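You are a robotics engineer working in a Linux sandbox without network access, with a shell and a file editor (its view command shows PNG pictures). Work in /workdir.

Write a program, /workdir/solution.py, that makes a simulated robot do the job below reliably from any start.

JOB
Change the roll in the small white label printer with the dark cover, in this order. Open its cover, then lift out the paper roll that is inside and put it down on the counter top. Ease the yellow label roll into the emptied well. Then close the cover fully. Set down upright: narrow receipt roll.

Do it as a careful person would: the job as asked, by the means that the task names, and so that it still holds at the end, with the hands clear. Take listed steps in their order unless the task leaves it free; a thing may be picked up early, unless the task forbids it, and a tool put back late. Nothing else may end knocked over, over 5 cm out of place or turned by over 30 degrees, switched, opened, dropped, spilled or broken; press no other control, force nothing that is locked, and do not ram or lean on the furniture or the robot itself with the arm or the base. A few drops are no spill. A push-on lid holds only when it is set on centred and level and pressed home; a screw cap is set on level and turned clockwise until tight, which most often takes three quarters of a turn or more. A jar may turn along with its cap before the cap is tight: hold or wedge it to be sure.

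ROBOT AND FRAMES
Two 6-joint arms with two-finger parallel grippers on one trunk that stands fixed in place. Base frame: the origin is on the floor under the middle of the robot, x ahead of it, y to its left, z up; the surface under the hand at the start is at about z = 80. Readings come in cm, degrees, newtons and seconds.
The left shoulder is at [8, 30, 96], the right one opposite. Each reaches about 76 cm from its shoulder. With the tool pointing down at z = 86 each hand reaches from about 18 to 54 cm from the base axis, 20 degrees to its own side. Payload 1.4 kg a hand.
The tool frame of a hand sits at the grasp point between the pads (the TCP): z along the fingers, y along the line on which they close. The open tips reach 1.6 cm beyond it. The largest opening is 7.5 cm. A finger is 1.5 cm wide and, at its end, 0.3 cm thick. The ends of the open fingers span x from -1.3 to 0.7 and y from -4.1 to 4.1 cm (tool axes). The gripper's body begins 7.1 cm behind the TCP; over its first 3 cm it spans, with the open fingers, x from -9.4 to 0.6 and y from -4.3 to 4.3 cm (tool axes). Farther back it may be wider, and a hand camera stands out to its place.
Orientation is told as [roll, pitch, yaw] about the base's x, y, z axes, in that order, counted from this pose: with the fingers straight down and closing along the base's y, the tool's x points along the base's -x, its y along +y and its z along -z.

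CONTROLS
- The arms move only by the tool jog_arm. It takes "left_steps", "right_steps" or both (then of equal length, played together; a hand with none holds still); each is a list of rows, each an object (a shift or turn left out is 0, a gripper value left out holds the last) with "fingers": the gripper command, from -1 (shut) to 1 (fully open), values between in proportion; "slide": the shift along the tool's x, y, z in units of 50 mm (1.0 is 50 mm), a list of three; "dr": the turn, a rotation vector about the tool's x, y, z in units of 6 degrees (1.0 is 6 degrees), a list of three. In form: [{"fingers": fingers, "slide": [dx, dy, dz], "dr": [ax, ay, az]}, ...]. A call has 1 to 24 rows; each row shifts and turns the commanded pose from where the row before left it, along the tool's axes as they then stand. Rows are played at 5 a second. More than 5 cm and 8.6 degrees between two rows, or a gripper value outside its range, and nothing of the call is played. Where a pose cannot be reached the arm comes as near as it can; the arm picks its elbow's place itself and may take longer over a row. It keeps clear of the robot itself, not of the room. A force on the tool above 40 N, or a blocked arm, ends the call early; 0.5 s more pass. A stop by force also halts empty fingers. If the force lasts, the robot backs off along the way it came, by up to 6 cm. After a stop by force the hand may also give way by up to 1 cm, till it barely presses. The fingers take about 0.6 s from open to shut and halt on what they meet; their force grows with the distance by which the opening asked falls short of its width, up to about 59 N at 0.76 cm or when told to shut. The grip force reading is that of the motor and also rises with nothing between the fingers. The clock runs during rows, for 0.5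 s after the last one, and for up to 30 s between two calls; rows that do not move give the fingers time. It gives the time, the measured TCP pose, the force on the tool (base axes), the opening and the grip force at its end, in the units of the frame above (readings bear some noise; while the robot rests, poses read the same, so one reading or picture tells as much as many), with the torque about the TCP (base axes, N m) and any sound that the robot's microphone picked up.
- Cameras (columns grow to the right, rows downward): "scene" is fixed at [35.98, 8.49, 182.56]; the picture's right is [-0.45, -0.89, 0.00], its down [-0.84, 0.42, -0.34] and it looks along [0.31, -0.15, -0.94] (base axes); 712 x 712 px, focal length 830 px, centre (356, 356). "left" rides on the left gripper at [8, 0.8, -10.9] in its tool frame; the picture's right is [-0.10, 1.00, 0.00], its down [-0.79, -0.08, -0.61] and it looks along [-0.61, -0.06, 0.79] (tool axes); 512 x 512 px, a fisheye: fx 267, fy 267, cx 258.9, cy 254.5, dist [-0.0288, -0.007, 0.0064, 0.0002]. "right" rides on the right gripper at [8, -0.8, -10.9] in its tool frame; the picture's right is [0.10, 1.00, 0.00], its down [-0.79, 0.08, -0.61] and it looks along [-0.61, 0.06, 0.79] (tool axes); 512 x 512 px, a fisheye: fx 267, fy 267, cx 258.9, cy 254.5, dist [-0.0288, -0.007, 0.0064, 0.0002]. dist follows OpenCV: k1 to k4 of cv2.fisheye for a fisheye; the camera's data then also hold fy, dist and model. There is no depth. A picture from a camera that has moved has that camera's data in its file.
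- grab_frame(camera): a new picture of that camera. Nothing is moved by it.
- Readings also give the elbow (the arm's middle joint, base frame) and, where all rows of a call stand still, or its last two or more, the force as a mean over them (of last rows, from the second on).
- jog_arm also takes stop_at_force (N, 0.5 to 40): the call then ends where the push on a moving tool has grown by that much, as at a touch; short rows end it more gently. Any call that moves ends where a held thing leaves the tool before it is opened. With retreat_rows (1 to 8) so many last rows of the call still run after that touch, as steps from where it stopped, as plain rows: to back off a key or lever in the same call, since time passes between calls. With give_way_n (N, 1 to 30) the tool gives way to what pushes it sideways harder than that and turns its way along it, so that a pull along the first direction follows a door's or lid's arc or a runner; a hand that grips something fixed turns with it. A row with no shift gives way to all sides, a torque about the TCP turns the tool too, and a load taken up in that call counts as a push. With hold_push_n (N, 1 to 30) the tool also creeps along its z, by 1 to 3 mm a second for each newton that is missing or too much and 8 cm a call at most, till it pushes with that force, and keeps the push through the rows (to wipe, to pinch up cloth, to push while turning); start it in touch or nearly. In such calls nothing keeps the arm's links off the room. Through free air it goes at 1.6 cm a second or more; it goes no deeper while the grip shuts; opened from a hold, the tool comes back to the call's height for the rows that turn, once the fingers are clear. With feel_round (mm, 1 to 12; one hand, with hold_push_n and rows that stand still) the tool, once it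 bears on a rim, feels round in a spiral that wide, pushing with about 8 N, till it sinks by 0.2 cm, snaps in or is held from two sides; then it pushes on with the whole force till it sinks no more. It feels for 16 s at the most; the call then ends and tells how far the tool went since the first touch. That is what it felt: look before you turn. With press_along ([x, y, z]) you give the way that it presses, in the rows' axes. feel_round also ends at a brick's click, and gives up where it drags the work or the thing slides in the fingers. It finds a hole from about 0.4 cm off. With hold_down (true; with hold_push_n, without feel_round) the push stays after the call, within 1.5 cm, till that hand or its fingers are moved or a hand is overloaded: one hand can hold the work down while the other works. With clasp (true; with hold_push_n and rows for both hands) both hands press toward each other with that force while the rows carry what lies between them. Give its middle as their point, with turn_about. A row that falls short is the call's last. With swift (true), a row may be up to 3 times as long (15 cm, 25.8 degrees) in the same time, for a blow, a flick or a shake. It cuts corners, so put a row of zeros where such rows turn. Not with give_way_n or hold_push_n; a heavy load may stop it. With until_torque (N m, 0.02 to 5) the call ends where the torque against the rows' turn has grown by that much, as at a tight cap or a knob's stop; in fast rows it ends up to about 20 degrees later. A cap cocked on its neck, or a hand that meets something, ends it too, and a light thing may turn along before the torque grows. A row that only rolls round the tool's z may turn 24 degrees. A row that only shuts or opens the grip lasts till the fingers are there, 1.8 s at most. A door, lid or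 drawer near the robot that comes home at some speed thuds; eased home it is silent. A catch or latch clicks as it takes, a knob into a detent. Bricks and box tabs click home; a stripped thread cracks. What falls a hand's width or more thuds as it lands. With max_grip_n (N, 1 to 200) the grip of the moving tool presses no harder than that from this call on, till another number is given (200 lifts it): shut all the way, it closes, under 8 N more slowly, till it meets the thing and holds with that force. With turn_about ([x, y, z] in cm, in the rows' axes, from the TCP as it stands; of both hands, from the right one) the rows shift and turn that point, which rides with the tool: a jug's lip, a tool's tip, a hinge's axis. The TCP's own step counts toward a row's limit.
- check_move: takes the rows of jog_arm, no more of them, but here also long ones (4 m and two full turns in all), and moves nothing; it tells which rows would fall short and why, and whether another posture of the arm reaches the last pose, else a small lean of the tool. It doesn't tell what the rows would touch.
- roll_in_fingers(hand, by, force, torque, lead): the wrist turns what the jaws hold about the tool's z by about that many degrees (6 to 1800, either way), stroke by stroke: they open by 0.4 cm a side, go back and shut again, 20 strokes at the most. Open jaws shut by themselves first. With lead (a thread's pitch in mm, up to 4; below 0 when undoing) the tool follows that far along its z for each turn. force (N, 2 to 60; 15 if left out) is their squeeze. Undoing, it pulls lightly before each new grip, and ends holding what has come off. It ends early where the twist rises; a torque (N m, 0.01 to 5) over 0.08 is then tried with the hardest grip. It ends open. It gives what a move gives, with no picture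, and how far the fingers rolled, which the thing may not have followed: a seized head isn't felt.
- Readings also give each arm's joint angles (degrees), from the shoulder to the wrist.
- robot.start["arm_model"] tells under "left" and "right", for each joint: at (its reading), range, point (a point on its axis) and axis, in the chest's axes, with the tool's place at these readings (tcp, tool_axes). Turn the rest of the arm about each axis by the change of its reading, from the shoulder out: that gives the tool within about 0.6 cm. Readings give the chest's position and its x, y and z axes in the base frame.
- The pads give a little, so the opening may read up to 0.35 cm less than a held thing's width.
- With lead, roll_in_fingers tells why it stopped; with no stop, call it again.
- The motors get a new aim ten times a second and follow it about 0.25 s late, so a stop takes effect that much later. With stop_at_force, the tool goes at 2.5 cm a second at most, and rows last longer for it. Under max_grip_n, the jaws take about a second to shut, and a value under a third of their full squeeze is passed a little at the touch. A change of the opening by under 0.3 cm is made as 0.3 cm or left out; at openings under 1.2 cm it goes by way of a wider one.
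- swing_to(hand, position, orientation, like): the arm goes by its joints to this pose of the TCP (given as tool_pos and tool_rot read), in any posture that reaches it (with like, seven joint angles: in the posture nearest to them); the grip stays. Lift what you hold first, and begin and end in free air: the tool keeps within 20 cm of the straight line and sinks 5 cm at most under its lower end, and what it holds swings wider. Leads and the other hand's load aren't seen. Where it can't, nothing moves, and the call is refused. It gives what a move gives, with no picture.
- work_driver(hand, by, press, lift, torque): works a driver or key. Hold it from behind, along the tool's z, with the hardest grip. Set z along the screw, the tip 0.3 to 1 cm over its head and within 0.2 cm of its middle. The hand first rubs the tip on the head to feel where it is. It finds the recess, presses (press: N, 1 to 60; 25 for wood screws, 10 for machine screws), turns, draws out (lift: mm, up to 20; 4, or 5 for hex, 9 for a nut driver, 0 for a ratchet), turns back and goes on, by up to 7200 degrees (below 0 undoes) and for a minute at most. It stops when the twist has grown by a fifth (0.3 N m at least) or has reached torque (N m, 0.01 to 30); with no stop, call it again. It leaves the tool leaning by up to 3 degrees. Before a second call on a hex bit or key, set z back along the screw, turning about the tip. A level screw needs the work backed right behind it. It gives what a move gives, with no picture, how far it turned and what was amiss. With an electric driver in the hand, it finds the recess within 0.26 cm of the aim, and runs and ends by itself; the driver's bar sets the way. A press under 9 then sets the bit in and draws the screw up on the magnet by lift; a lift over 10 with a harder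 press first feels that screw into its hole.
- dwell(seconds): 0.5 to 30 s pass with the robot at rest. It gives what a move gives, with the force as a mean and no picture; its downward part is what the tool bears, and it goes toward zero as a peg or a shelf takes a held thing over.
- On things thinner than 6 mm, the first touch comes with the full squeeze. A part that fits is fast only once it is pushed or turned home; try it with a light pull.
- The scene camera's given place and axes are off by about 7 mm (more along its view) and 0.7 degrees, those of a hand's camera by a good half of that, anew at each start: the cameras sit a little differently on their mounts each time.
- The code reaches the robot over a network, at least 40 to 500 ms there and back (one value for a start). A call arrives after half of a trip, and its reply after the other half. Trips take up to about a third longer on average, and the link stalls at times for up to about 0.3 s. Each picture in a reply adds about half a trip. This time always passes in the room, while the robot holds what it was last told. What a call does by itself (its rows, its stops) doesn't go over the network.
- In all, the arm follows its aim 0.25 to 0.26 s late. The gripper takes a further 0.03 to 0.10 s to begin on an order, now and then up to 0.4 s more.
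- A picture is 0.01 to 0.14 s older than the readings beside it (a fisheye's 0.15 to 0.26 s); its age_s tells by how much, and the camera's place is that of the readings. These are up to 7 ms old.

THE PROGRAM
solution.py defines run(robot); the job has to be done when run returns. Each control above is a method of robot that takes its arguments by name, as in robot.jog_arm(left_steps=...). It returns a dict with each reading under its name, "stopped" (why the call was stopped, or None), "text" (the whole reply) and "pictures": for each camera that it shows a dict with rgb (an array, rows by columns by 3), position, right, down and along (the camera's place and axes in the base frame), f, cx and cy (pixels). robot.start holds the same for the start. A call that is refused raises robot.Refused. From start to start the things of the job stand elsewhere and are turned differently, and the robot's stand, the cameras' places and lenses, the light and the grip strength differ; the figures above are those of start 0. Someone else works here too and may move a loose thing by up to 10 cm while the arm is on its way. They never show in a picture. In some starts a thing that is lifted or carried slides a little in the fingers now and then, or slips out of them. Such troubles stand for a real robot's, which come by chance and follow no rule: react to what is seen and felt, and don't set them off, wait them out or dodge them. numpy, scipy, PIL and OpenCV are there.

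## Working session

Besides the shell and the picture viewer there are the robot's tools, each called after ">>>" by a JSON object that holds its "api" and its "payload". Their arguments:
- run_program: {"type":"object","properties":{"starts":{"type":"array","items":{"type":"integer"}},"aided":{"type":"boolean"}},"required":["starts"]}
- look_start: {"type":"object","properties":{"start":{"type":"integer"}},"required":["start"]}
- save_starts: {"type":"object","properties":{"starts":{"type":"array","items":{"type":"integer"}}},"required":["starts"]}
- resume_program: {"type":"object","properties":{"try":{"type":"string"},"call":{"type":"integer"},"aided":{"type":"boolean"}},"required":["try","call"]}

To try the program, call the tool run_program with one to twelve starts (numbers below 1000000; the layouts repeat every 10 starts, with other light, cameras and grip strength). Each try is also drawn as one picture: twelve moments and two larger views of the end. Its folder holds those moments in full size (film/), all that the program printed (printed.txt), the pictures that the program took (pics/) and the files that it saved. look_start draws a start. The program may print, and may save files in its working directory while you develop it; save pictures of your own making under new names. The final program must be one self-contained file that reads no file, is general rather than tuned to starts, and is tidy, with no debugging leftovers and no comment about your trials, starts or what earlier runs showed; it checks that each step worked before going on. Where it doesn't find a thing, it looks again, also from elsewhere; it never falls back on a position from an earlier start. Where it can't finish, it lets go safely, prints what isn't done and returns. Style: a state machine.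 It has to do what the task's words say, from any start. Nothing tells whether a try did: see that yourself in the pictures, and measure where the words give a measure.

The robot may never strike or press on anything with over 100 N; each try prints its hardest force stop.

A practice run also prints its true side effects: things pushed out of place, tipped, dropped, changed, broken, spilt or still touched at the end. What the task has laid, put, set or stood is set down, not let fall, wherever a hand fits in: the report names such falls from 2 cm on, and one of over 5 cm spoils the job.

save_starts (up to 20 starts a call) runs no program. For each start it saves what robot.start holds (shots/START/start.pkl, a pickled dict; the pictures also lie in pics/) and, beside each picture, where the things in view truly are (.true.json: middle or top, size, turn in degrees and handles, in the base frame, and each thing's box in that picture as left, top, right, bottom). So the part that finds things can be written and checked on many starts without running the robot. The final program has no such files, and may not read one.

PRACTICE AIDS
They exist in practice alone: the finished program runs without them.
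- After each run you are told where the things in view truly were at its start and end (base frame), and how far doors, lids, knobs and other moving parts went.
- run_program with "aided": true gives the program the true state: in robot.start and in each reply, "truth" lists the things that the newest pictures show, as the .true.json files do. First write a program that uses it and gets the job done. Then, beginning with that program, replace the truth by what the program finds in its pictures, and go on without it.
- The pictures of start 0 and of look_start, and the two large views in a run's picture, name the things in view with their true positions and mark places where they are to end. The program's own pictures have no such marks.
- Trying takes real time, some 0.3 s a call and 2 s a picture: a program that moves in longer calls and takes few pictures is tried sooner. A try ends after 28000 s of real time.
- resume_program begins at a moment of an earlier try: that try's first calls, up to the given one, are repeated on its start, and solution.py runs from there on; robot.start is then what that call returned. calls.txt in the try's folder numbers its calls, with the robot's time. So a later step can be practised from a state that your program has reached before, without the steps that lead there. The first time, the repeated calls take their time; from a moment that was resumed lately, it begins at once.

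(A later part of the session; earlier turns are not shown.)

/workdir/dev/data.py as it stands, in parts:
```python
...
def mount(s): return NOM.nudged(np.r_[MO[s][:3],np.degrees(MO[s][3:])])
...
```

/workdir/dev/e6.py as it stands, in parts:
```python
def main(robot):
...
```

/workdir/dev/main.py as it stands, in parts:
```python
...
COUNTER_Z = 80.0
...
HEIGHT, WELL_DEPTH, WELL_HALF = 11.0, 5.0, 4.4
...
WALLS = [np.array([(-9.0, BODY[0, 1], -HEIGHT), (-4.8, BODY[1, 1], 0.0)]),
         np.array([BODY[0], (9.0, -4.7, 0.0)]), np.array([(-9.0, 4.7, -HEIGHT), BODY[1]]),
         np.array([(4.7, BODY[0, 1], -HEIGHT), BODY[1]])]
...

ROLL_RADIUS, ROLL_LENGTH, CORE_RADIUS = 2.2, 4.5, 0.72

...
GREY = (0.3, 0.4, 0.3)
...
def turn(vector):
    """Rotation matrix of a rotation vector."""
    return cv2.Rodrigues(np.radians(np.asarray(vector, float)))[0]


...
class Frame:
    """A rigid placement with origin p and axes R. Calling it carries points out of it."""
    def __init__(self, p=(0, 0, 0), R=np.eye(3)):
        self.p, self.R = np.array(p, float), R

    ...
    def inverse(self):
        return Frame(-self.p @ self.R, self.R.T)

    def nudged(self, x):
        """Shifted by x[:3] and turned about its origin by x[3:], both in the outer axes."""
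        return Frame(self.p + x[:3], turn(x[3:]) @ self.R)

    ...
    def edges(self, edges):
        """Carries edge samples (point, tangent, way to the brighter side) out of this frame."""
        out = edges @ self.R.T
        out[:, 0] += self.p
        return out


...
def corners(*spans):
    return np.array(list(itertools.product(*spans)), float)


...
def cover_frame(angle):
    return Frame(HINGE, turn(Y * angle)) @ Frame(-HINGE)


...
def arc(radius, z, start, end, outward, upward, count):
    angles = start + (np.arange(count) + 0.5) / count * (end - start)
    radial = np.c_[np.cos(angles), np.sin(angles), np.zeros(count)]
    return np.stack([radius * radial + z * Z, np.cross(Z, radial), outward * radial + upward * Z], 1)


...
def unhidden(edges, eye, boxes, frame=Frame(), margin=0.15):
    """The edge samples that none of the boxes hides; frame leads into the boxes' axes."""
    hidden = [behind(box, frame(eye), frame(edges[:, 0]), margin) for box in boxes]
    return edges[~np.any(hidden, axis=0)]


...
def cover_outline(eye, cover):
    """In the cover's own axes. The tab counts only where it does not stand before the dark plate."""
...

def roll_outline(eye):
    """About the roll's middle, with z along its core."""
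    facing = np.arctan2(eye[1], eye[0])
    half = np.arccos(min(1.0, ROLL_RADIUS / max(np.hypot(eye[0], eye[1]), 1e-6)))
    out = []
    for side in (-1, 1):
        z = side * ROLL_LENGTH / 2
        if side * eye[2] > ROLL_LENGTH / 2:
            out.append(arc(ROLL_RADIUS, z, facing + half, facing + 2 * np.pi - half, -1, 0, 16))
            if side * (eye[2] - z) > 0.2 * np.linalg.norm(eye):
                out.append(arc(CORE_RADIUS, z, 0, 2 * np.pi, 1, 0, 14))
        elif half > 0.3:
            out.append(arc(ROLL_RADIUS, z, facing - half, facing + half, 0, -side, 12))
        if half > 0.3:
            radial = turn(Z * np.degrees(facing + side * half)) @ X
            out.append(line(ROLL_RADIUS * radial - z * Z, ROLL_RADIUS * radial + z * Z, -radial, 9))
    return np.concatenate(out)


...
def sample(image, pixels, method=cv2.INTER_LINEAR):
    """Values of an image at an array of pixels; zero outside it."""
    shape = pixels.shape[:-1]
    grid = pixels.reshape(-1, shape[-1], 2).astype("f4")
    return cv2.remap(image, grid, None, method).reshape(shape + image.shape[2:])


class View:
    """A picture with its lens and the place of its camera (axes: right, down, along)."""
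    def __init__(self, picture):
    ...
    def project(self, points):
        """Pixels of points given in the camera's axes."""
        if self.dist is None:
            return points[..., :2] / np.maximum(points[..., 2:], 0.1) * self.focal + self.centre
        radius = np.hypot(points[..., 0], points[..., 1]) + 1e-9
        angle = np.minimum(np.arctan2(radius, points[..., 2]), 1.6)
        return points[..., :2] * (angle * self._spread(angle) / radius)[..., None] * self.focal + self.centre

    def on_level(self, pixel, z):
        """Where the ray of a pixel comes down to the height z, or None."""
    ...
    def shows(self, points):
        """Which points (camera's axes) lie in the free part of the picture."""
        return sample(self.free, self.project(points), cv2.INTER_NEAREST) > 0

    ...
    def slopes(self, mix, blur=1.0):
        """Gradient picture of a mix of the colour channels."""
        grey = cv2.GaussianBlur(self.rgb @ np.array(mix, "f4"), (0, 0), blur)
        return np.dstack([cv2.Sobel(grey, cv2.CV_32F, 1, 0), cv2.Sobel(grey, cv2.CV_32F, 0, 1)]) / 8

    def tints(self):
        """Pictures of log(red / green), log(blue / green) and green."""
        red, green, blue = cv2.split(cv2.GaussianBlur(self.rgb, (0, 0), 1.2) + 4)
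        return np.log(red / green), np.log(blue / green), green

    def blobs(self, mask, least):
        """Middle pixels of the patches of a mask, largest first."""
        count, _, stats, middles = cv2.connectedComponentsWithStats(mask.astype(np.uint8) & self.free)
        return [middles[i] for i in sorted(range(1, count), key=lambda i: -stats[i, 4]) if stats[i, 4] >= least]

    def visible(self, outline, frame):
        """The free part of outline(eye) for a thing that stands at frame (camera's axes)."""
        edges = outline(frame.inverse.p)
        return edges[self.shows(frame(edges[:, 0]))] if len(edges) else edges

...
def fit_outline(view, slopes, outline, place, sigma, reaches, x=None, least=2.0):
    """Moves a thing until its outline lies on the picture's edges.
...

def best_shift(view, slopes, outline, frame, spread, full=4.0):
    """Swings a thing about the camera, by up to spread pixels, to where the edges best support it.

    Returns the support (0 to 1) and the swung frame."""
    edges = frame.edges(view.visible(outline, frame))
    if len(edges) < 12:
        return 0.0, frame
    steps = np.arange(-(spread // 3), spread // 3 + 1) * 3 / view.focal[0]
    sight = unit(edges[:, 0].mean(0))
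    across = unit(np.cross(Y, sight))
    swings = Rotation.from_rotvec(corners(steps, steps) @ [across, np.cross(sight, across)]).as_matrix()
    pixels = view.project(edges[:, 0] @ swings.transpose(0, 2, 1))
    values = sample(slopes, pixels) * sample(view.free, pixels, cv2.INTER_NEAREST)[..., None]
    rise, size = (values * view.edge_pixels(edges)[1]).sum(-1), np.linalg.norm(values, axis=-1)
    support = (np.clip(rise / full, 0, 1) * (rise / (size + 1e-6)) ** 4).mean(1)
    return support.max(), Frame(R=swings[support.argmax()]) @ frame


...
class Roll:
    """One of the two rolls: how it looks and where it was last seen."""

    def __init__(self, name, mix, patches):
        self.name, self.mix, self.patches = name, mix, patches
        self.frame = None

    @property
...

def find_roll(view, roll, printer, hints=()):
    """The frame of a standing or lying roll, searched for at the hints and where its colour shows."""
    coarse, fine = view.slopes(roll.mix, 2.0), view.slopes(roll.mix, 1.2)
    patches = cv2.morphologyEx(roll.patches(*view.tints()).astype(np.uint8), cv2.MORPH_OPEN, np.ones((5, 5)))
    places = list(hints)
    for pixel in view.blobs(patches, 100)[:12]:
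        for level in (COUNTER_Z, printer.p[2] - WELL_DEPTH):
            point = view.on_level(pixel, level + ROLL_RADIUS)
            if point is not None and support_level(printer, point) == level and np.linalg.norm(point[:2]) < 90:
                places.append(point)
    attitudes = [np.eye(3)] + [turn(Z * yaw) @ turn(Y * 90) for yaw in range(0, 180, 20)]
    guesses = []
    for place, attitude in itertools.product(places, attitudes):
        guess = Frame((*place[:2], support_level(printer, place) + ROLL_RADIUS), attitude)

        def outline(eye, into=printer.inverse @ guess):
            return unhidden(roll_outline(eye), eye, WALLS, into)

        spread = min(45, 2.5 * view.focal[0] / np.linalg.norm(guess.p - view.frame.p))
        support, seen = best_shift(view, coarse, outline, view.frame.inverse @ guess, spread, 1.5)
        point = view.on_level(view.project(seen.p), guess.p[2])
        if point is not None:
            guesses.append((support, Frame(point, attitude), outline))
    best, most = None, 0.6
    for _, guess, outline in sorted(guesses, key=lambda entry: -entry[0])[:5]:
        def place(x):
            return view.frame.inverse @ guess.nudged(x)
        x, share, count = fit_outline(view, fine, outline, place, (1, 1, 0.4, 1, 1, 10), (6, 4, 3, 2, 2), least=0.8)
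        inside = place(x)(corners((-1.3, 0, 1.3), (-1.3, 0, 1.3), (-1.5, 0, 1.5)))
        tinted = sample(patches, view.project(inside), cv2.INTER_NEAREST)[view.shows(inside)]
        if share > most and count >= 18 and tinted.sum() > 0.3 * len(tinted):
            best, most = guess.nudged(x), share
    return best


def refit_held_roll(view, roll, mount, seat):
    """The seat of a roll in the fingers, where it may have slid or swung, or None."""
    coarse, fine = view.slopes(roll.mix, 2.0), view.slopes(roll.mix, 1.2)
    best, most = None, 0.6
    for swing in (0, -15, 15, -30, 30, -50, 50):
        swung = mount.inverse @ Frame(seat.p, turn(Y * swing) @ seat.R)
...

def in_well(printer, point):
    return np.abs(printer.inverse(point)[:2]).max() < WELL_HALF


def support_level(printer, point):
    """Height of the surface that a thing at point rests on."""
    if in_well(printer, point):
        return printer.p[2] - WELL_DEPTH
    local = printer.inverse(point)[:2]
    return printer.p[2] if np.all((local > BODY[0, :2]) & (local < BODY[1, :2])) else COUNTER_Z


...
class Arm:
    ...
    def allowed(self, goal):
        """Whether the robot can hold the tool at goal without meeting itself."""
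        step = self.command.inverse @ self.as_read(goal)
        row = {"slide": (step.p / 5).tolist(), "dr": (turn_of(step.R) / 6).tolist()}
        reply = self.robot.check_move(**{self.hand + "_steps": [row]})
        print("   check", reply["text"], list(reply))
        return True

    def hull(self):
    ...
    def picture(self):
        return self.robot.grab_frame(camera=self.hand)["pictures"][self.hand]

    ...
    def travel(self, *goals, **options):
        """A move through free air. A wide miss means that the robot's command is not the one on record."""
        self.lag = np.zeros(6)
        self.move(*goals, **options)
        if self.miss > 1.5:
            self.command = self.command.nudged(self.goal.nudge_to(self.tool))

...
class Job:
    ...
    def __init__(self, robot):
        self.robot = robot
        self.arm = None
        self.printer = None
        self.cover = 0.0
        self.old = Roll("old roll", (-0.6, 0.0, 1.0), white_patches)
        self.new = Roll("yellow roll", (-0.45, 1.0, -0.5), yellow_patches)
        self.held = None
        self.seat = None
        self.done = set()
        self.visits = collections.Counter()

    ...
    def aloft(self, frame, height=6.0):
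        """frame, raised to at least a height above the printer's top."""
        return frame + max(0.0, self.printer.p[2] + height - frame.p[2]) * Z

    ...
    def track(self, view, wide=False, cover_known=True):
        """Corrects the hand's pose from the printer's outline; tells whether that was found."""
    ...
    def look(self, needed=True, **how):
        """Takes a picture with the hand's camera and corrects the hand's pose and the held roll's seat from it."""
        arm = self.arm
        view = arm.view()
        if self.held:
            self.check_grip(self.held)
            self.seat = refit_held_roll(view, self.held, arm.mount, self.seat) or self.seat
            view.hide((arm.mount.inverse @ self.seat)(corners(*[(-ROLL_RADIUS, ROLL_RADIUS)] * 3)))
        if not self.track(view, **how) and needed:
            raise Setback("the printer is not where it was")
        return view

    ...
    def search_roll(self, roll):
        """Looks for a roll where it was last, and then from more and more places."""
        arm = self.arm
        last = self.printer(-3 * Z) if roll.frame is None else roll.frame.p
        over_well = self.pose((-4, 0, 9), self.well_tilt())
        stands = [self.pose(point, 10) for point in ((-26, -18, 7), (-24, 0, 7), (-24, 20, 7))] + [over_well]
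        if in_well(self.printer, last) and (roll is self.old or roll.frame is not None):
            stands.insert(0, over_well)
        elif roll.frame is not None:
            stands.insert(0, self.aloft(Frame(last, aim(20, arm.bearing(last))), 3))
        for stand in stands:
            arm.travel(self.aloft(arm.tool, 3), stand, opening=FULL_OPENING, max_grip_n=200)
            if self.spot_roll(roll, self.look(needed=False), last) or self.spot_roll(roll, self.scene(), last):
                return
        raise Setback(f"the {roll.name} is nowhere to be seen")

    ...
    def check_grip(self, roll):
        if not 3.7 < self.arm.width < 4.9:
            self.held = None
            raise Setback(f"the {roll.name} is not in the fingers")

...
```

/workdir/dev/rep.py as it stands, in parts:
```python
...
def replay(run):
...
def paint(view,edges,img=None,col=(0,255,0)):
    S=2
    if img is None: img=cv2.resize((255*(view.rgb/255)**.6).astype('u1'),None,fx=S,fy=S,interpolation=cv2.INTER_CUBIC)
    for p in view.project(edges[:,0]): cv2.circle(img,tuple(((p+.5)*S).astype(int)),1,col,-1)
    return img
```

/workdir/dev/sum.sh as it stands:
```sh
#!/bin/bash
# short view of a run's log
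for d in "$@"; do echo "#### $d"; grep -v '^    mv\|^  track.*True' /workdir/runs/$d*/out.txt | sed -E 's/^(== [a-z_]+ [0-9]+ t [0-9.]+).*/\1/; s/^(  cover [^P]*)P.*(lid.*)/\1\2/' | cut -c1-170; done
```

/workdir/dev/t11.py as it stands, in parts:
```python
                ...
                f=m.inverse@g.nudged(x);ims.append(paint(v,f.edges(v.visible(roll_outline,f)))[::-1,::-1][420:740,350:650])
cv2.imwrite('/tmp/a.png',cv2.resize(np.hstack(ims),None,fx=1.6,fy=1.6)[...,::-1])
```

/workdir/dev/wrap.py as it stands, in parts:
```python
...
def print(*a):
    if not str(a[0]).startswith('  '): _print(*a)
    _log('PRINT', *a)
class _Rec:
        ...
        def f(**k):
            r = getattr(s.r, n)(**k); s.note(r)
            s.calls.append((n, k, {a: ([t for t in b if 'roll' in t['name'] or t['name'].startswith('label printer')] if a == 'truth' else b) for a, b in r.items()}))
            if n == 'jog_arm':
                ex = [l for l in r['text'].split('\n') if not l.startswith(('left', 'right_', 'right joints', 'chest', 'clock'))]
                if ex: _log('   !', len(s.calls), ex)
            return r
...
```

```bash
cd /workdir && python3 - <<'E'
import re
s=open('dev/main.py').read()
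s=s.replace("ROLL_RADIUS, ROLL_LENGTH, CORE_RADIUS = 2.2, 4.5, 0.72","ROLL_RADIUS, ROLL_LENGTH = 2.2, 4.5")
s=s.replace('''def roll_outline(eye):
    """About''','''def roll_outline(eye, core):
    """About''').replace("arc(CORE_RADIUS, z","arc(core, z")
s=s.replace('''    def __init__(self, name, mix, patches):
        self.name, self.mix, self.patches = name, mix, patches
        self.frame = None
''','''    def __init__(self, name, core, mix, patches):
        self.name, self.core, self.mix, self.patches = name, core, mix, patches
        self.frame = None

    def outline(self, eye):
        return roll_outline(eye, self.core)
''')
s=s.replace('''Roll("old roll", (-0.6''','''Roll("old roll", 0.83, (-0.6''').replace('''Roll("yellow roll", (-0.45''','''Roll("yellow roll", 0.72, (-0.45''')
a=s.index('def find_roll'); b=s.index('def in_well')
s=s[:a]+'''def find_roll(view, roll, printer, hints=()):
    """The frame of a standing or lying roll, searched for at the hints and where its colour shows."""
    coarse, fine = view.slopes(roll.mix, 2.0), view.slopes(roll.mix, 1.2)
    patches = cv2.morphologyEx(roll.patches(*view.tints()).astype(np.uint8), cv2.MORPH_OPEN, np.ones((5, 5)))
    places = list(hints)
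    for pixel in view.blobs(patches, 100)[:12]:
        for level in (COUNTER_Z, printer.p[2] - WELL_DEPTH, printer.p[2]):
            point = view.on_level(pixel, level + ROLL_RADIUS)
            if point is not None and support_level(printer, point) == level:
                places.append(point)
    places = [place for place in places if np.linalg.norm((place - printer.p)[:2]) < SEARCH_RADIUS]
    attitudes = [np.eye(3)] + [turn(Z * yaw) @ turn(Y * 90) for yaw in range(0, 180, 20)]
    guesses = []
    for place, attitude in itertools.product(places, attitudes):
        guess = Frame((*place[:2], support_level(printer, place) + ROLL_RADIUS), attitude)

        def outline(eye, into=printer.inverse @ guess):
            return unhidden(roll.outline(eye), eye, WALLS, into)

        spread = min(45, 2.5 * view.focal[0] / np.linalg.norm(guess.p - view.frame.p))
        support, seen = best_shift(view, coarse, outline, view.frame.inverse @ guess, spread, 1.5)
        point = view.on_level(view.project(seen.p), guess.p[2])
        if point is not None:
            guesses.append((support, Frame(point, attitude), outline))
    best, most = None, 10
    for _, guess, outline in sorted(guesses, key=lambda entry: -entry[0])[:6]:
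        def place(x):
            return view.frame.inverse @ guess.nudged(x)
        x, share, count = fit_outline(view, fine, outline, place, (1, 1, 0.4, 1, 1, 10), (6, 4, 3, 2, 2), least=0.8)
        inside = place(x)(corners((-1.3, 0, 1.3), (-1.3, 0, 1.3), (-1.5, 0, 1.5)))
        tinted = sample(patches, view.project(inside), cv2.INTER_NEAREST)[view.shows(inside)]
        if share > 0.6 and merit(share, count) > most and tinted.sum() > 0.3 * len(tinted):
            best, most = guess.nudged(x), merit(share, count)
    return best


def refit_held_roll(view, roll, mount, seat):
    """The seat of a roll in the fingers, where it may have slid or swung, or None if that is not clear."""
    coarse, fine = view.slopes(roll.mix, 2.0), view.slopes(roll.mix, 1.2)
    guesses = [seat]
    for swing in (0, -15, 15, -30, 30, -50, 50):
        swung = Frame(seat.p, turn(Y * swing) @ seat.R)
        shifted = mount(best_shift(view, coarse, roll.outline, mount.inverse @ swung, 36, 1.5)[1].p)
        guesses.append(Frame(shifted * (1, 0, 1), swung.R))
    best, most = None, 0.78
    for guess in guesses:
        x, share, count = fit_outline(view, fine, roll.outline, lambda x: mount.inverse @ guess.nudged(x),
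                                      (0.6, 0.15, 0.6, 2, 8, 2), (10, 7, 5, 3, 2, 2), least=0.8)
        if share > most and count >= 20:
            best, most = guess.nudged(x), share + 0.05
    return best


'''+s[b:]
s=s.replace('''def best_shift(view''','''def merit(share, count):
    """By how many the samples that lie on an edge outnumber those that don't."""
    return 2 * count - count / max(share, 0.01)


def best_shift(view''')
s=s.replace("ROLL_RADIUS, ROLL_LENGTH = 2.2, 4.5","ROLL_RADIUS, ROLL_LENGTH = 2.2, 4.5\nSEARCH_RADIUS = 48.0")
s=s.replace('''        print("   check", reply["text"], list(reply))
        return True
''','''        return "every row is in reach" in reply["text"]
''')
s=s.replace('''        view = arm.view()
        if self.held:
            self.check_grip(self.held)
            self.seat = refit_held_roll(view, self.held, arm.mount, self.seat) or self.seat
''','''        picture = arm.picture()
        view = arm.view(picture)
        if self.held:
            self.check_grip(self.held)
            self.seat = refit_held_roll(View(picture), self.held, arm.mount, self.seat) or self.seat
''')
s=s.replace('''        for stand in stands:
            arm.travel(self.aloft(arm.tool, 3), stand''','''        for stand in stands:
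            arm.travel(self.aloft(arm.tool, 3), stand''')
open('dev/main.py','w').write(s)
E
grep -n "check" runs/015*/out.txt | head -5; cat dev/main.py dev/wrap.py > solution.py; cd dev; python3 t6.py 'range(10)'
```

```text
52:PRINT    check every row is in reach ['stopped', 'text', 'every row is in reach', 'truth', 'pictures']
56:PRINT    check every row is in reach ['stopped', 'text', 'every row is in reach', 'truth', 'pictures']
0 [-0.87  0.54  0.61] [(0.83, 130), (0.83, 130)] None 0.67 [(0.99, 85)] | [-0.69  0.06 -0.1   1.  ] [(1.0, 60)] | [-0.22  0.04 -0.24  1.  ] [(0.73, 44)] 0.2 0.4
1 [ 0.93  2.45 -0.36] [(0.74, 31), (0.73, 99)] None 0.5 [(0.93, 80)] | [ 1.06  2.28 -0.09  1.  ] [(0.9, 54)] | [0.72 0.55 0.08 1.  ] [(0.87, 52)] 0.3 0.4
2 [-0.01 -0.79 -0.13] [(0.89, 162), (0.89, 162)] None 0.33 [(1.0, 86)] | [ 0.28 -0.84  0.08  1.  ] [(1.0, 60)] | [-0.23  0.17  0.14  1.  ] [(0.9, 54)] 0.3 0.4
3 [ 0.18  1.03 -0.4 ] [(0.91, 85), (0.52, 47)] None 0.33 [(0.94, 81)] | [ 0.57  1.16 -0.13  1.  ] [(0.95, 57)] | [-0.21  0.01 -0.19  1.  ] [(0.82, 49)] 0.3 0.4
4 [-0.4  -0.47  0.83] [(0.92, 111), (0.92, 111)] None 0.39 [(0.93, 80)] | [-0.7  -1.26 -0.06  1.  ] [(1.0, 60)] | [ 0.01 -0.01 -0.12  1.  ] [(0.83, 50)] 0.2 0.4
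5 [0.23 0.98 0.67] [(0.87, 136), (0.86, 135)] None 0.3 [(1.0, 86)] | None [(0.35, 21)] | [ 0.04  0.24 -0.07  1.  ] [(0.83, 45)] 0.3 0.5
6 [-0.38 -0.82  0.61] [(0.62, 98), (0.62, 97)] None 0.25 [(0.93, 80)] | [-0.13 -0.93 -0.05  1.  ] [(0.78, 47)] | [-0.12  0.16 -0.27  1.  ] [(1.0, 27)] 0.3 0.4
7 [-1.15 -0.49  0.93] [(0.62, 97), (0.45, 59)] None 0.59 [(0.94, 81)] | [-0.93 -1.09 -0.07  1.  ] [(0.95, 57)] | [ 0.6   0.79 -0.63  1.  ] [(0.62, 37)] 0.3 0.4
8 [ 1.67 -0.39  0.37] [(0.93, 100), (0.93, 100)] None 0.57 [(0.95, 82)] | None [(0.35, 16)] | [0.36 0.23 0.16 1.  ] [(0.87, 52)] 0.2 0.3
9 [1.38 0.83 0.43] [(0.91, 110), (0.91, 110)] None 0.61 [(0.91, 78)] | [1.22 0.55 0.01 1.  ] [(1.0, 60)] | [-0.83 -0.5  -0.08  1.  ] [(1.0, 21)] 0.2 0.3
```

>>> {"api": "run_program", "payload": {"starts": [0,1,2], "aided": true}}

```text
start 0: the program ran to its end; ended at 161 s after 87 calls; force stops 0; side effects: none; picture: runs/016_start0/film.png
truly, at the start (base frame, cm): label printer lid middle [65.6, -15.6, 92.2], turned to -0.0 degrees (shut 0.0, open 79.0); narrow receipt roll middle [67.0, -15.6, 88.2], turned 90.0 degrees; sales counter top top [59.5, 25.0, 80.0], turned -90.0 degrees; yellow label roll middle [38.4, -23.1, 82.2], turned -30.0 degrees; label printer well top [67.0, -15.6, 86.0], turned -90.0 degrees; bundle of void invoices middle [38.5, 37.0, 80.3], turned -90.0 degrees; label printer print key middle [60.8, -26.4, 91.7], slid to -0.0 (shut 0.0, open 0.4); label printer middle [67.0, -20.0, 85.5], turned -90.0 degrees; fresh ribbon cassette middle [35.5, -59.0, 81.4], turned -90.0 degrees; label printer power switch middle [72.5, -27.9, 91.5], turned to -7.0 degrees (shut -7.0, open 7.0); banknote counter start key middle [64.3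, 52.6, 95.7], slid to -0.0 (shut 0.0, open 0.4); wad of banknotes middle [37.5, 63.0, 80.5], turned -90.0 degrees; uv note checker power switch middle [74.7, 28.0, 94.5], turned to -7.0 degrees (shut -7.0, open 7.0); uv note checker middle [71.8, 35.0, 87.0], turned -90.0 degrees; receipt printer lid middle [71.1, 11.9, 90.2], turned to -0.0 degrees (shut 0.0, open 79.0); dot matrix invoice printer lid middle [70.8, -52.8, 95.0], turned to -0.0 degrees (shut 0.0, open 79.0)
truly, at the end (base frame, cm): label printer lid middle [65.6, -15.6, 92.5], turned to 2.4 degrees (shut 0.0, open 79.0); narrow receipt roll middle [47.2, -5.5, 82.2], turned 121.0 degrees; sales counter top top [59.5, 25.0, 80.0], turned -90.0 degrees; yellow label roll middle [67.3, -15.5, 88.2], turned -41.0 degrees; label printer well top [67.0, -15.6, 86.0], turned -90.0 degrees; bundle of void invoices middle [38.5, 37.0, 80.3], turned -90.0 degrees; receipt printer print key middle [67.3, 2.1, 89.7], slid to -0.0 (shut 0.0, open 0.4); label printer print key middle [60.8, -26.4, 91.8], slid to -0.0 (shut 0.0, open 0.4); label printer middle [67.0, -20.0, 85.5], turned -90.0 degrees; receipt printer lid middle [71.1, 11.9, 90.2], turned to -0.0 degrees (shut 0.0, open 79.0); receipt printer power switch middle [77.0, 0.6, 89.5], turned to -7.0 degrees (shut -7.0, open 7.0); receipt printer middle [72.5, 8.0, 84.5], turned -90.0 degrees; banknote counter start key middle [64.3, 52.6, 95.7], slid to -0.0 (shut 0.0, open 0.4); wad of banknotes middle [37.5, 63.0, 80.5], turned -90.0 degrees; label printer power switch middle [72.5, -27.9, 91.5], turned to -7.0 degrees (shut -7.0, open 7.0); uv note checker power switch middle [74.7, 28.0, 94.5], turned to -7.0 degrees (shut -7.0, open 7.0)
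truly, parts that move: label printer lid turns from 0 (shut) to 79 (open) degrees: -0 at the start, -0 to 83.8 on the way, 2.4 at the end; label printer print key slides from 0 (shut) to 4 (open) mm: -0 at the start, -0 to -0 on the way, -0 at the end; label printer power switch turns from -7 (shut) to 7 (open) degrees: -7 at the start, -7 to -7 on the way, -7 at the end; banknote counter start key slides from 0 (shut) to 4 (open) mm: -0 at the start, -0 to -0 on the way, -0 at the end; uv note checker power switch turns from -7 (shut) to 7 (open) degrees: -7 at the start, -7 to -7 on the way, -7 at the end; receipt printer lid turns from 0 (shut) to 79 (open) degrees: -0 at the start, -0 to -0 on the way, -0 at the end; dot matrix invoice printer lid turns from 0 (shut) to 79 (open) degrees: -0 at the start, -0 to -0 on the way, -0 at the end; receipt printer print key slides from 0 (shut) to 4 (open) mm: -0 at the start, -0 to -0 on the way, -0 at the end
The roll is changed and the cover is shut.

start 1: the program ran to its end; ended at 138 s after 91 calls; force stops 0; side effects: none; picture: runs/016_start1/film.png
truly, at the start (base frame, cm): label printer lid middle [60.6, -20.6, 92.2], turned to -0.0 degrees (shut 0.0, open 79.0); narrow receipt roll middle [62.0, -20.6, 88.2], turned 90.0 degrees; sales counter top top [54.5, 20.0, 80.0], turned -90.0 degrees; yellow label roll middle [44.7, -31.5, 82.2], turned 144.0 degrees; label printer well top [62.0, -20.6, 86.0], turned -90.0 degrees; bundle of void invoices middle [33.5, 32.0, 80.3], turned -90.0 degrees; label printer print key middle [55.8, -31.4, 91.7], slid to -0.0 (shut 0.0, open 0.4); label printer middle [62.0, -25.0, 85.5], turned -90.0 degrees; banknote counter start key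 middle [59.3, 47.6, 95.7], slid to -0.0 (shut 0.0, open 0.4); label printer power switch middle [67.5, -32.9, 91.5], turned to -7.0 degrees (shut -7.0, open 7.0); wad of banknotes middle [32.5, 58.0, 80.5], turned -90.0 degrees; uv note checker middle [66.8, 30.0, 87.0], turned -90.0 degrees; uv note checker power switch middle [69.7, 23.0, 94.5], turned to -7.0 degrees (shut -7.0, open 7.0); receipt printer lid middle [66.1, 6.9, 90.2], turned to -0.0 degrees (shut 0.0, open 79.0); receipt printer print key middle [62.3, -2.9, 89.7], slid to -0.0 (shut 0.0, open 0.4); fresh ribbon cassette middle [30.5, -64.0, 81.4], turned -90.0 degrees
truly, at the end (base frame, cm): label printer lid middle [60.6, -20.6, 92.5], turned to 2.5 degrees (shut 0.0, open 79.0); narrow receipt roll middle [45.6, -12.3, 82.2], turned 121.0 degrees; sales counter top top [54.5, 20.0, 80.0], turned -90.0 degrees; yellow label roll middle [62.4, -20.7, 88.2], turned 117.0 degrees; label printer well top [62.0, -20.6, 86.0], turned -90.0 degrees; bundle of void invoices middle [33.5, 32.0, 80.3], turned -90.0 degrees; label printer print key middle [55.8, -31.4, 91.8], slid to -0.0 (shut 0.0, open 0.4); receipt printer print key middle [62.3, -2.9, 89.7], slid to -0.0 (shut 0.0, open 0.4); label printer middle [62.0, -25.0, 85.5], turned -90.0 degrees; banknote counter start key middle [59.3, 47.6, 95.7], slid to -0.0 (shut 0.0, open 0.4); wad of banknotes middle [32.5, 58.0, 80.5], turned -90.0 degrees; receipt printer power switch middle [72.0, -4.4, 89.5], turned to -7.0 degrees (shut -7.0, open 7.0); uv note checker middle [66.8, 30.0, 87.0], turned -90.0 degrees; label printer power switch middle [67.5, -32.9, 91.5], turned to -7.0 degrees (shut -7.0, open 7.0); receipt printer lid middle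 [66.1, 6.9, 90.2], turned to -0.0 degrees (shut 0.0, open 79.0); uv note checker power switch middle [69.7, 23.0, 94.5], turned to -7.0 degrees (shut -7.0, open 7.0)
truly, parts that move: label printer lid turns from 0 (shut) to 79 (open) degrees: -0 at the start, -0 to 83.1 on the way, 2.5 at the end; label printer print key slides from 0 (shut) to 4 (open) mm: -0 at the start, -0 to -0 on the way, -0 at the end; banknote counter start key slides from 0 (shut) to 4 (open) mm: -0 at the start, -0 to -0 on the way, -0 at the end; label printer power switch turns from -7 (shut) to 7 (open) degrees: -7 at the start, -7 to -7 on the way, -7 at the end; uv note checker power switch turns from -7 (shut) to 7 (open) degrees: -7 at the start, -7 to -7 on the way, -7 at the end; receipt printer lid turns from 0 (shut) to 79 (open) degrees: -0 at the start, -0 to -0 on the way, -0 at the end; receipt printer print key slides from 0 (shut) to 4 (open) mm: -0 at the start, -0 to -0 on the way, -0 at the end; receipt printer power switch turns from -7 (shut) to 7 (open) degrees: -7 at the start, -7 to -7 on the way, -7 at the end
The roll is changed and the cover is shut.

start 2: the program ran to its end; ended at 130 s after 89 calls; force stops 0; side effects: none; picture: runs/016_start2/film.png
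truly, at the start (base frame, cm): label printer lid middle [70.6, -10.6, 92.2], turned to -0.0 degrees (shut 0.0, open 79.0); narrow receipt roll middle [72.0, -10.6, 88.2], turned 90.0 degrees; sales counter top top [64.5, 30.0, 80.0], turned -90.0 degrees; yellow label roll middle [42.8, -16.3, 82.2], turned -121.0 degrees; bundle of void invoices middle [43.5, 42.0, 80.3], turned -90.0 degrees; fresh ribbon cassette middle [40.5, -54.0, 81.4], turned -90.0 degrees; label printer print key middle [65.8, -21.4, 91.7], slid to -0.0 (shut 0.0, open 0.4); label printer middle [72.0, -15.0, 85.5], turned -90.0 degrees; sales counter third upper drawer middle [47.9, -3.5, 61.9], slid to 0.0 (shut 0.0, open 28.5); label printer power switch middle [77.5, -22.9, 91.5], turned to -7.0 degrees (shut -7.0, open 7.0); receipt printer lid middle [76.1, 16.9, 90.2], turned to -0.0 degrees (shut 0.0, open 79.0); wad of banknotes middle [42.5, 68.0, 80.5], turned -90.0 degrees; receipt printer print key middle [72.3, 7.1, 89.7], slid to -0.0 (shut 0.0, open 0.4); uv note checker power switch middle [79.7, 33.0, 94.5], turned to -7.0 degrees (shut -7.0, open 7.0); dot matrix invoice printer lid middle [75.8, -47.8, 95.0], turned to -0.0 degrees (shut 0.0, open 79.0); banknote counter start key middle [69.3, 57.6, 95.7], slid to -0.0 (shut 0.0, open 0.4)
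truly, at the end (base frame, cm): label printer lid middle [70.6, -10.5, 92.5], turned to 2.4 degrees (shut 0.0, open 79.0); narrow receipt roll middle [52.5, 1.7, 82.2], turned 124.0 degrees; sales counter top top [64.5, 30.0, 80.0], turned -90.0 degrees; yellow label roll middle [72.2, -10.5, 88.2], turned -144.0 degrees; bundle of void invoices middle [43.5, 42.0, 80.3], turned -90.0 degrees; receipt printer print key middle [72.3, 7.1, 89.7], slid to -0.0 (shut 0.0, open 0.4); label printer print key middle [65.8, -21.4, 91.8], slid to -0.0 (shut 0.0, open 0.4); label printer middle [72.0, -15.0, 85.5], turned -90.0 degrees; receipt printer lid middle [76.1, 16.9, 90.2], turned to -0.0 degrees (shut 0.0, open 79.0); receipt printer power switch middle [82.0, 5.6, 89.5], turned to -7.0 degrees (shut -7.0, open 7.0); receipt printer middle [77.5, 13.0, 84.5], turned -90.0 degrees; label printer power switch middle [77.5, -22.9, 91.5], turned to -7.0 degrees (shut -7.0, open 7.0); sales counter third upper drawer middle [47.9, -3.5, 61.9], slid to 0.0 (shut 0.0, open 28.5); wad of banknotes middle [42.5, 68.0, 80.5], turned -90.0 degrees; uv note checker power switch middle [79.7, 33.0, 94.5], turned to -7.0 degrees (shut -7.0, open 7.0); banknote counter start key middle [69.3, 57.6, 95.7], slid to -0.0 (shut 0.0, open 0.4)
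truly, parts that move: label printer lid turns from 0 (shut) to 79 (open) degrees: -0 at the start, -0 to 83.3 on the way, 2.4 at the end; label printer print key slides from 0 (shut) to 4 (open) mm: -0 at the start, -0 to -0 on the way, -0 at the end; sales counter third upper drawer slides from 0 (shut) to 285 (open) mm: 0 at the start, 0 to 0 on the way, 0 at the end; label printer power switch turns from -7 (shut) to 7 (open) degrees: -7 at the start, -7 to -7 on the way, -7 at the end; receipt printer lid turns from 0 (shut) to 79 (open) degrees: -0 at the start, -0 to -0 on the way, -0 at the end; receipt printer print key slides from 0 (shut) to 4 (open) mm: -0 at the start, -0 to -0 on the way, -0 at the end; uv note checker power switch turns from -7 (shut) to 7 (open) degrees: -7 at the start, -7 to -7 on the way, -7 at the end; dot matrix invoice printer lid turns from 0 (shut) to 79 (open) degrees: -0 at the start, -0 to -0 on the way, -0 at the end
The roll is changed and the cover is shut.
```

```bash
cd /workdir && dev/sum.sh 016_start0 016_start1 016_start2
```

```text
#### 016_start0
== survey 0 t 0
  cover 0.0 0.53/30 lid -0.0
== pry_cover 5 t 8.2
  cover 11.6 0.62/36 lid 11.2
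== swing_cover 16 t 25.7
  cover 83.8 0.61/40 lid 83.8
== take_roll 30 t 52.8
  spot 32 old roll hand True 0.85/35 [0.1 0.0 -2.7] up true [0.0 -0.0 -2.8] tilt 0
  spot 34 old roll hand True 0.90/36 [0.0 0.0 -2.7] up true [0.0 -0.0 -2.8] tilt 0
== stand_roll 40 t 72.4
  spot 42 yellow roll scene False 0.27/16 true [-28.6 -7.6 -8.8] tilt 0
  seat 45 [1.1 0.0 0.5] 50 -> None 0.60/25 None true [-20.0 9.0 -5.6] tilt 3
  spot 52 old roll hand True 0.78/47 [-19.7 10.2 -8.8] up true [-19.8 10.1 -8.8] tilt 0
== take_roll 52 t 90.1
  spot 54 yellow roll hand True 0.73/44 [-28.4 -7.6 -8.9] up true [-28.6 -7.6 -8.8] tilt 0
  spot 57 yellow roll hand True 0.78/47 [-28.4 -7.4 -8.9] up true [-28.6 -7.6 -8.8] tilt 0
  spot 59 yellow roll hand True 0.87/52 [-28.3 -7.4 -9.0] up true [-28.6 -7.6 -8.8] tilt 0
== load_roll 62 t 108.3
  seat 63 [0.8 0.0 0.5] 49 -> None 0.69/29 None true [-28.9 -7.6 -6.0] tilt 1
  track 63 False 0.97/34 [-0.7 0.1 -0.8 1.6 1.0 -1.3]
  seat 65 [0.8 0.0 0.5] 49 -> [0.9 0.0 0.5] 49 0.86/36 [-4.6 0.0 6.2] true [-4.9 0.5 6.6] tilt 1
  seat 68 [0.9 0.0 0.5] 49 -> [0.9 -0.0 0.5] 49 0.86/36 [0.2 0.0 3.8] true [0.1 0.2 3.6] tilt 1
  spot 76 yellow roll hand True 0.79/34 [0.5 0.1 -2.8] up true [0.3 0.1 -2.8] tilt 0
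  cover 83.7 0.73/48 lid 83.8
== draw_cover 78 t 134.6
  cover 0.0 0.51/29 lid 2.4
== check 84 t 154.1
  spot 86 old roll hand True 0.83/50 [-20.2 10.1 -8.4] up true [-19.8 10.1 -8.8] tilt 0
PRINT The roll is changed and the cover is shut.
END P[67.0,-20.0,85.5]/0.0 W[47.2,-5.5,82.2]/0 Y[67.3,-15.5,88.2]/0 lid 2.4 cpu 5 calls 87
#### 016_start1
== survey 0 t 0
  cover 0.0 0.54/30 lid -0.0
== pry_cover 5 t 7.0
  cover 11.7 0.79/45 lid 11.4
== swing_cover 16 t 20.7
  cover 82.8 0.56/37 lid 83.1
== take_roll 30 t 43.9
  spot 32 old roll hand True 1.00/24 [0.1 0.0 -2.7] up true [0.0 -0.1 -2.8] tilt 0
  spot 34 old roll hand True 1.00/38 [0.0 0.0 -2.7] up true [0.0 -0.1 -2.8] tilt 0
== stand_roll 39 t 59.2
  spot 41 yellow roll scene True 1.00/60 [-17.1 -11.3 -9.0] up true [-17.3 -10.9 -8.8] tilt 0
  seat 44 [1.0 -0.0 0.5] 50 -> None 0.64/27 None true [-17.4 7.0 -5.7] tilt 2
  spot 51 old roll hand True 0.82/49 [-16.4 8.3 -8.7] up true [-16.4 8.2 -8.8] tilt 0
== take_roll 51 t 75.5
  spot 53 yellow roll hand True 0.85/51 [-17.1 -10.9 -8.9] up true [-17.3 -10.9 -8.8] tilt 0
  spot 56 yellow roll hand True 0.93/56 [-16.5 -2.5 -8.9] up true [-16.8 -2.8 -8.8] tilt 0
  spot 60 yellow roll hand True 0.87/52 [-16.5 -2.6 -8.9] up true [-16.8 -2.8 -8.8] tilt 0
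  spot 62 yellow roll hand True 0.90/54 [-16.5 -2.7 -8.9] up true [-16.8 -2.8 -8.8] tilt 0
== load_roll 65 t 93.7
  seat 66 [0.9 0.0 0.5] 49 -> [1.1 -0.0 0.2] 49 0.88/37 [-17.2 -3.0 -6.3] true [-17.5 -3.1 -6.2] tilt 1
  seat 68 [1.1 -0.0 0.2] 49 -> [1.2 -0.0 0.1] 48 0.88/37 [-5.0 -0.1 6.0] true [-5.1 0.1 6.1] tilt 1
  seat 70 [1.2 -0.0 0.1] 48 -> [1.2 -0.1 0.1] 48 0.88/37 [0.2 0.0 3.3] true [0.2 0.1 3.1] tilt 1
  spot 80 yellow roll hand True 0.90/36 [0.6 -0.1 -2.8] up true [0.4 -0.1 -2.8] tilt 0
  cover 82.8 0.65/43 lid 83.0
== draw_cover 82 t 116.9
  cover 0.0 0.49/28 lid 2.5
== check 88 t 133.5
  spot 90 old roll hand True 0.80/48 [-16.4 8.3 -8.7] up true [-16.4 8.2 -8.8] tilt 0
PRINT The roll is changed and the cover is shut.
END P[62.0,-25.0,85.5]/0.0 W[45.6,-12.3,82.2]/0 Y[62.4,-20.7,88.2]/0 lid 2.5 cpu 5 calls 91
#### 016_start2
== survey 0 t 0
  cover 0.0 0.54/30 lid -0.0
== pry_cover 5 t 7.2
  cover 11.7 0.72/41 lid 11.7
== swing_cover 16 t 19.8
  cover 82.8 0.59/39 lid 83.2
== take_roll 30 t 42.1
  spot 32 old roll hand True 1.00/32 [0.1 0.0 -2.7] up true [0.0 0.1 -2.8] tilt 0
  spot 34 old roll hand True 1.00/31 [0.2 0.0 -2.7] up true [0.0 0.1 -2.8] tilt 0
== stand_roll 41 t 58.4
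  spot 43 yellow roll scene False 0.24/11 true [-29.2 -5.8 -8.8] tilt 0
  seat 46 [1.2 -0.0 0.5] 56 -> None 0.38/16 None true [-19.8 11.2 -5.2] tilt 3
  spot 53 old roll hand True 0.73/44 [-19.4 12.2 -8.9] up true [-19.5 12.2 -8.8] tilt 0
== take_roll 53 t 71.5
  spot 55 yellow roll hand True 0.80/48 [-28.9 -5.8 -9.0] up true [-29.2 -5.8 -8.8] tilt 0
  spot 58 yellow roll hand True 0.80/48 [-28.9 -5.8 -9.0] up true [-29.2 -5.8 -8.8] tilt 0
  spot 60 yellow roll hand True 0.93/56 [-28.9 -5.8 -9.0] up true [-29.2 -5.8 -8.8] tilt 0
== load_roll 63 t 84.7
  seat 64 [1.3 0.0 0.6] 53 -> [1.3 -0.0 0.5] 51 0.81/34 [-29.3 -6.1 -6.3] true [-29.7 -5.9 -6.1] tilt 1
  seat 66 [1.3 -0.0 0.5] 51 -> [1.4 -0.0 0.3] 53 0.90/38 [-4.7 -0.2 5.7] true [-5.0 0.4 5.9] tilt 3
  seat 68 [1.4 -0.0 0.3] 53 -> [1.4 -0.0 0.3] 52 0.88/37 [0.1 0.1 3.5] true [0.2 0.2 3.2] tilt 8
  spot 77 yellow roll hand True 0.92/36 [0.3 0.1 -2.7] up true [0.2 0.1 -2.8] tilt 0
  cover 83.1 0.62/41 lid 83.2
== draw_cover 79 t 104.8
  cover 0.0 0.50/28 lid 2.4
== check 86 t 125.0
  spot 88 old roll hand True 0.80/48 [-19.5 12.2 -8.6] up true [-19.5 12.2 -8.8] tilt 0
PRINT The roll is changed and the cover is shut.
END P[72.0,-15.0,85.5]/0.0 W[52.5,1.7,82.2]/0 Y[72.2,-10.5,88.2]/0 lid 2.4 cpu 6 calls 89
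```

```bash
cd /workdir/dev && cat > t12.py <<'E'
from rep import *
ims=[]
for run,ids in (('016_start0',(5,84)),('016_start1',(5,88))):
  for i,j,pic,T,ok in replay(run):
    if i in ids:
        v=j.arm.view(pic);j.track(v,cover_known=False)
        seen=v.frame.inverse@j.printer;fine=v.slopes(GREY);coarse=v.slopes(GREY,1.5)
        print(run,i,T['label printer lid']['now'],[round(best_shift(v,coarse,lambda eye:cover_outline(eye,a),seen@cover_frame(a),0)[0],2) for a in range(-3,8)])
        for a in (0,2.4):
            x,sh,c=fit_outline(v,fine,lambda eye:cover_outline(eye,a),lambda x:seen@cover_frame(a+x[0]),(6,),(4,3,2));print('   ',a+x[0],sh,c)
        a=T['label printer lid']['now'];f=seen@cover_frame(a)
        im=paint(v,f.edges(v.visible(lambda e:cover_outline(e,a),f)))
        c=(v.project(seen(np.array([-2,0,1.])))*2).astype(int)
        ims.append(im[max(0,c[1]-170):c[1]+170,max(0,c[0]-200):c[0]+200][::-1,::-1])
        print(ims[-1].shape)
cv2.imwrite('/tmp/a.png',cv2.resize(np.vstack([np.hstack(ims[:2]),np.hstack(ims[2:])]),None,fx=1.5,fy=1.5)[...,::-1])
E
python3 t12.py
```

```text
016_start0 5 -0.0 [np.float64(0.63), np.float64(0.68), np.float64(0.74), np.float64(0.72), np.float64(0.73), np.float64(0.59), np.float64(0.55), np.float64(0.49), np.float64(0.59), np.float64(0.56), np.float64(0.46)]
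    -0.24099205628659456 0.5263157894736842 30
    2.4070207491591153 0.5178571428571429 29
(340, 400, 3)
016_start0 84 2.4 [np.float64(0.62), np.float64(0.67), np.float64(0.7), np.float64(0.7), np.float64(0.73), np.float64(0.67), np.float64(0.68), np.float64(0.56), np.float64(0.49), np.float64(0.49), np.float64(0.52)]
    -0.4168500195825552 0.5087719298245614 29
    2.7403736893717867 0.6140350877192983 35
(340, 400, 3)
016_start1 5 -0.0 [np.float64(0.64), np.float64(0.66), np.float64(0.74), np.float64(0.74), np.float64(0.75), np.float64(0.54), np.float64(0.49), np.float64(0.51), np.float64(0.6), np.float64(0.63), np.float64(0.51)]
    -0.4107636840945588 0.5357142857142857 30
    1.571320210932115 0.5178571428571429 29
(340, 400, 3)
016_start1 88 2.5 [np.float64(0.66), np.float64(0.68), np.float64(0.74), np.float64(0.71), np.float64(0.72), np.float64(0.64), np.float64(0.68), np.float64(0.58), np.float64(0.49), np.float64(0.49), np.float64(0.55)]
    -0.5573079457354065 0.49122807017543857 28
    3.0093532375696626 0.6666666666666666 38
(340, 400, 3)
```

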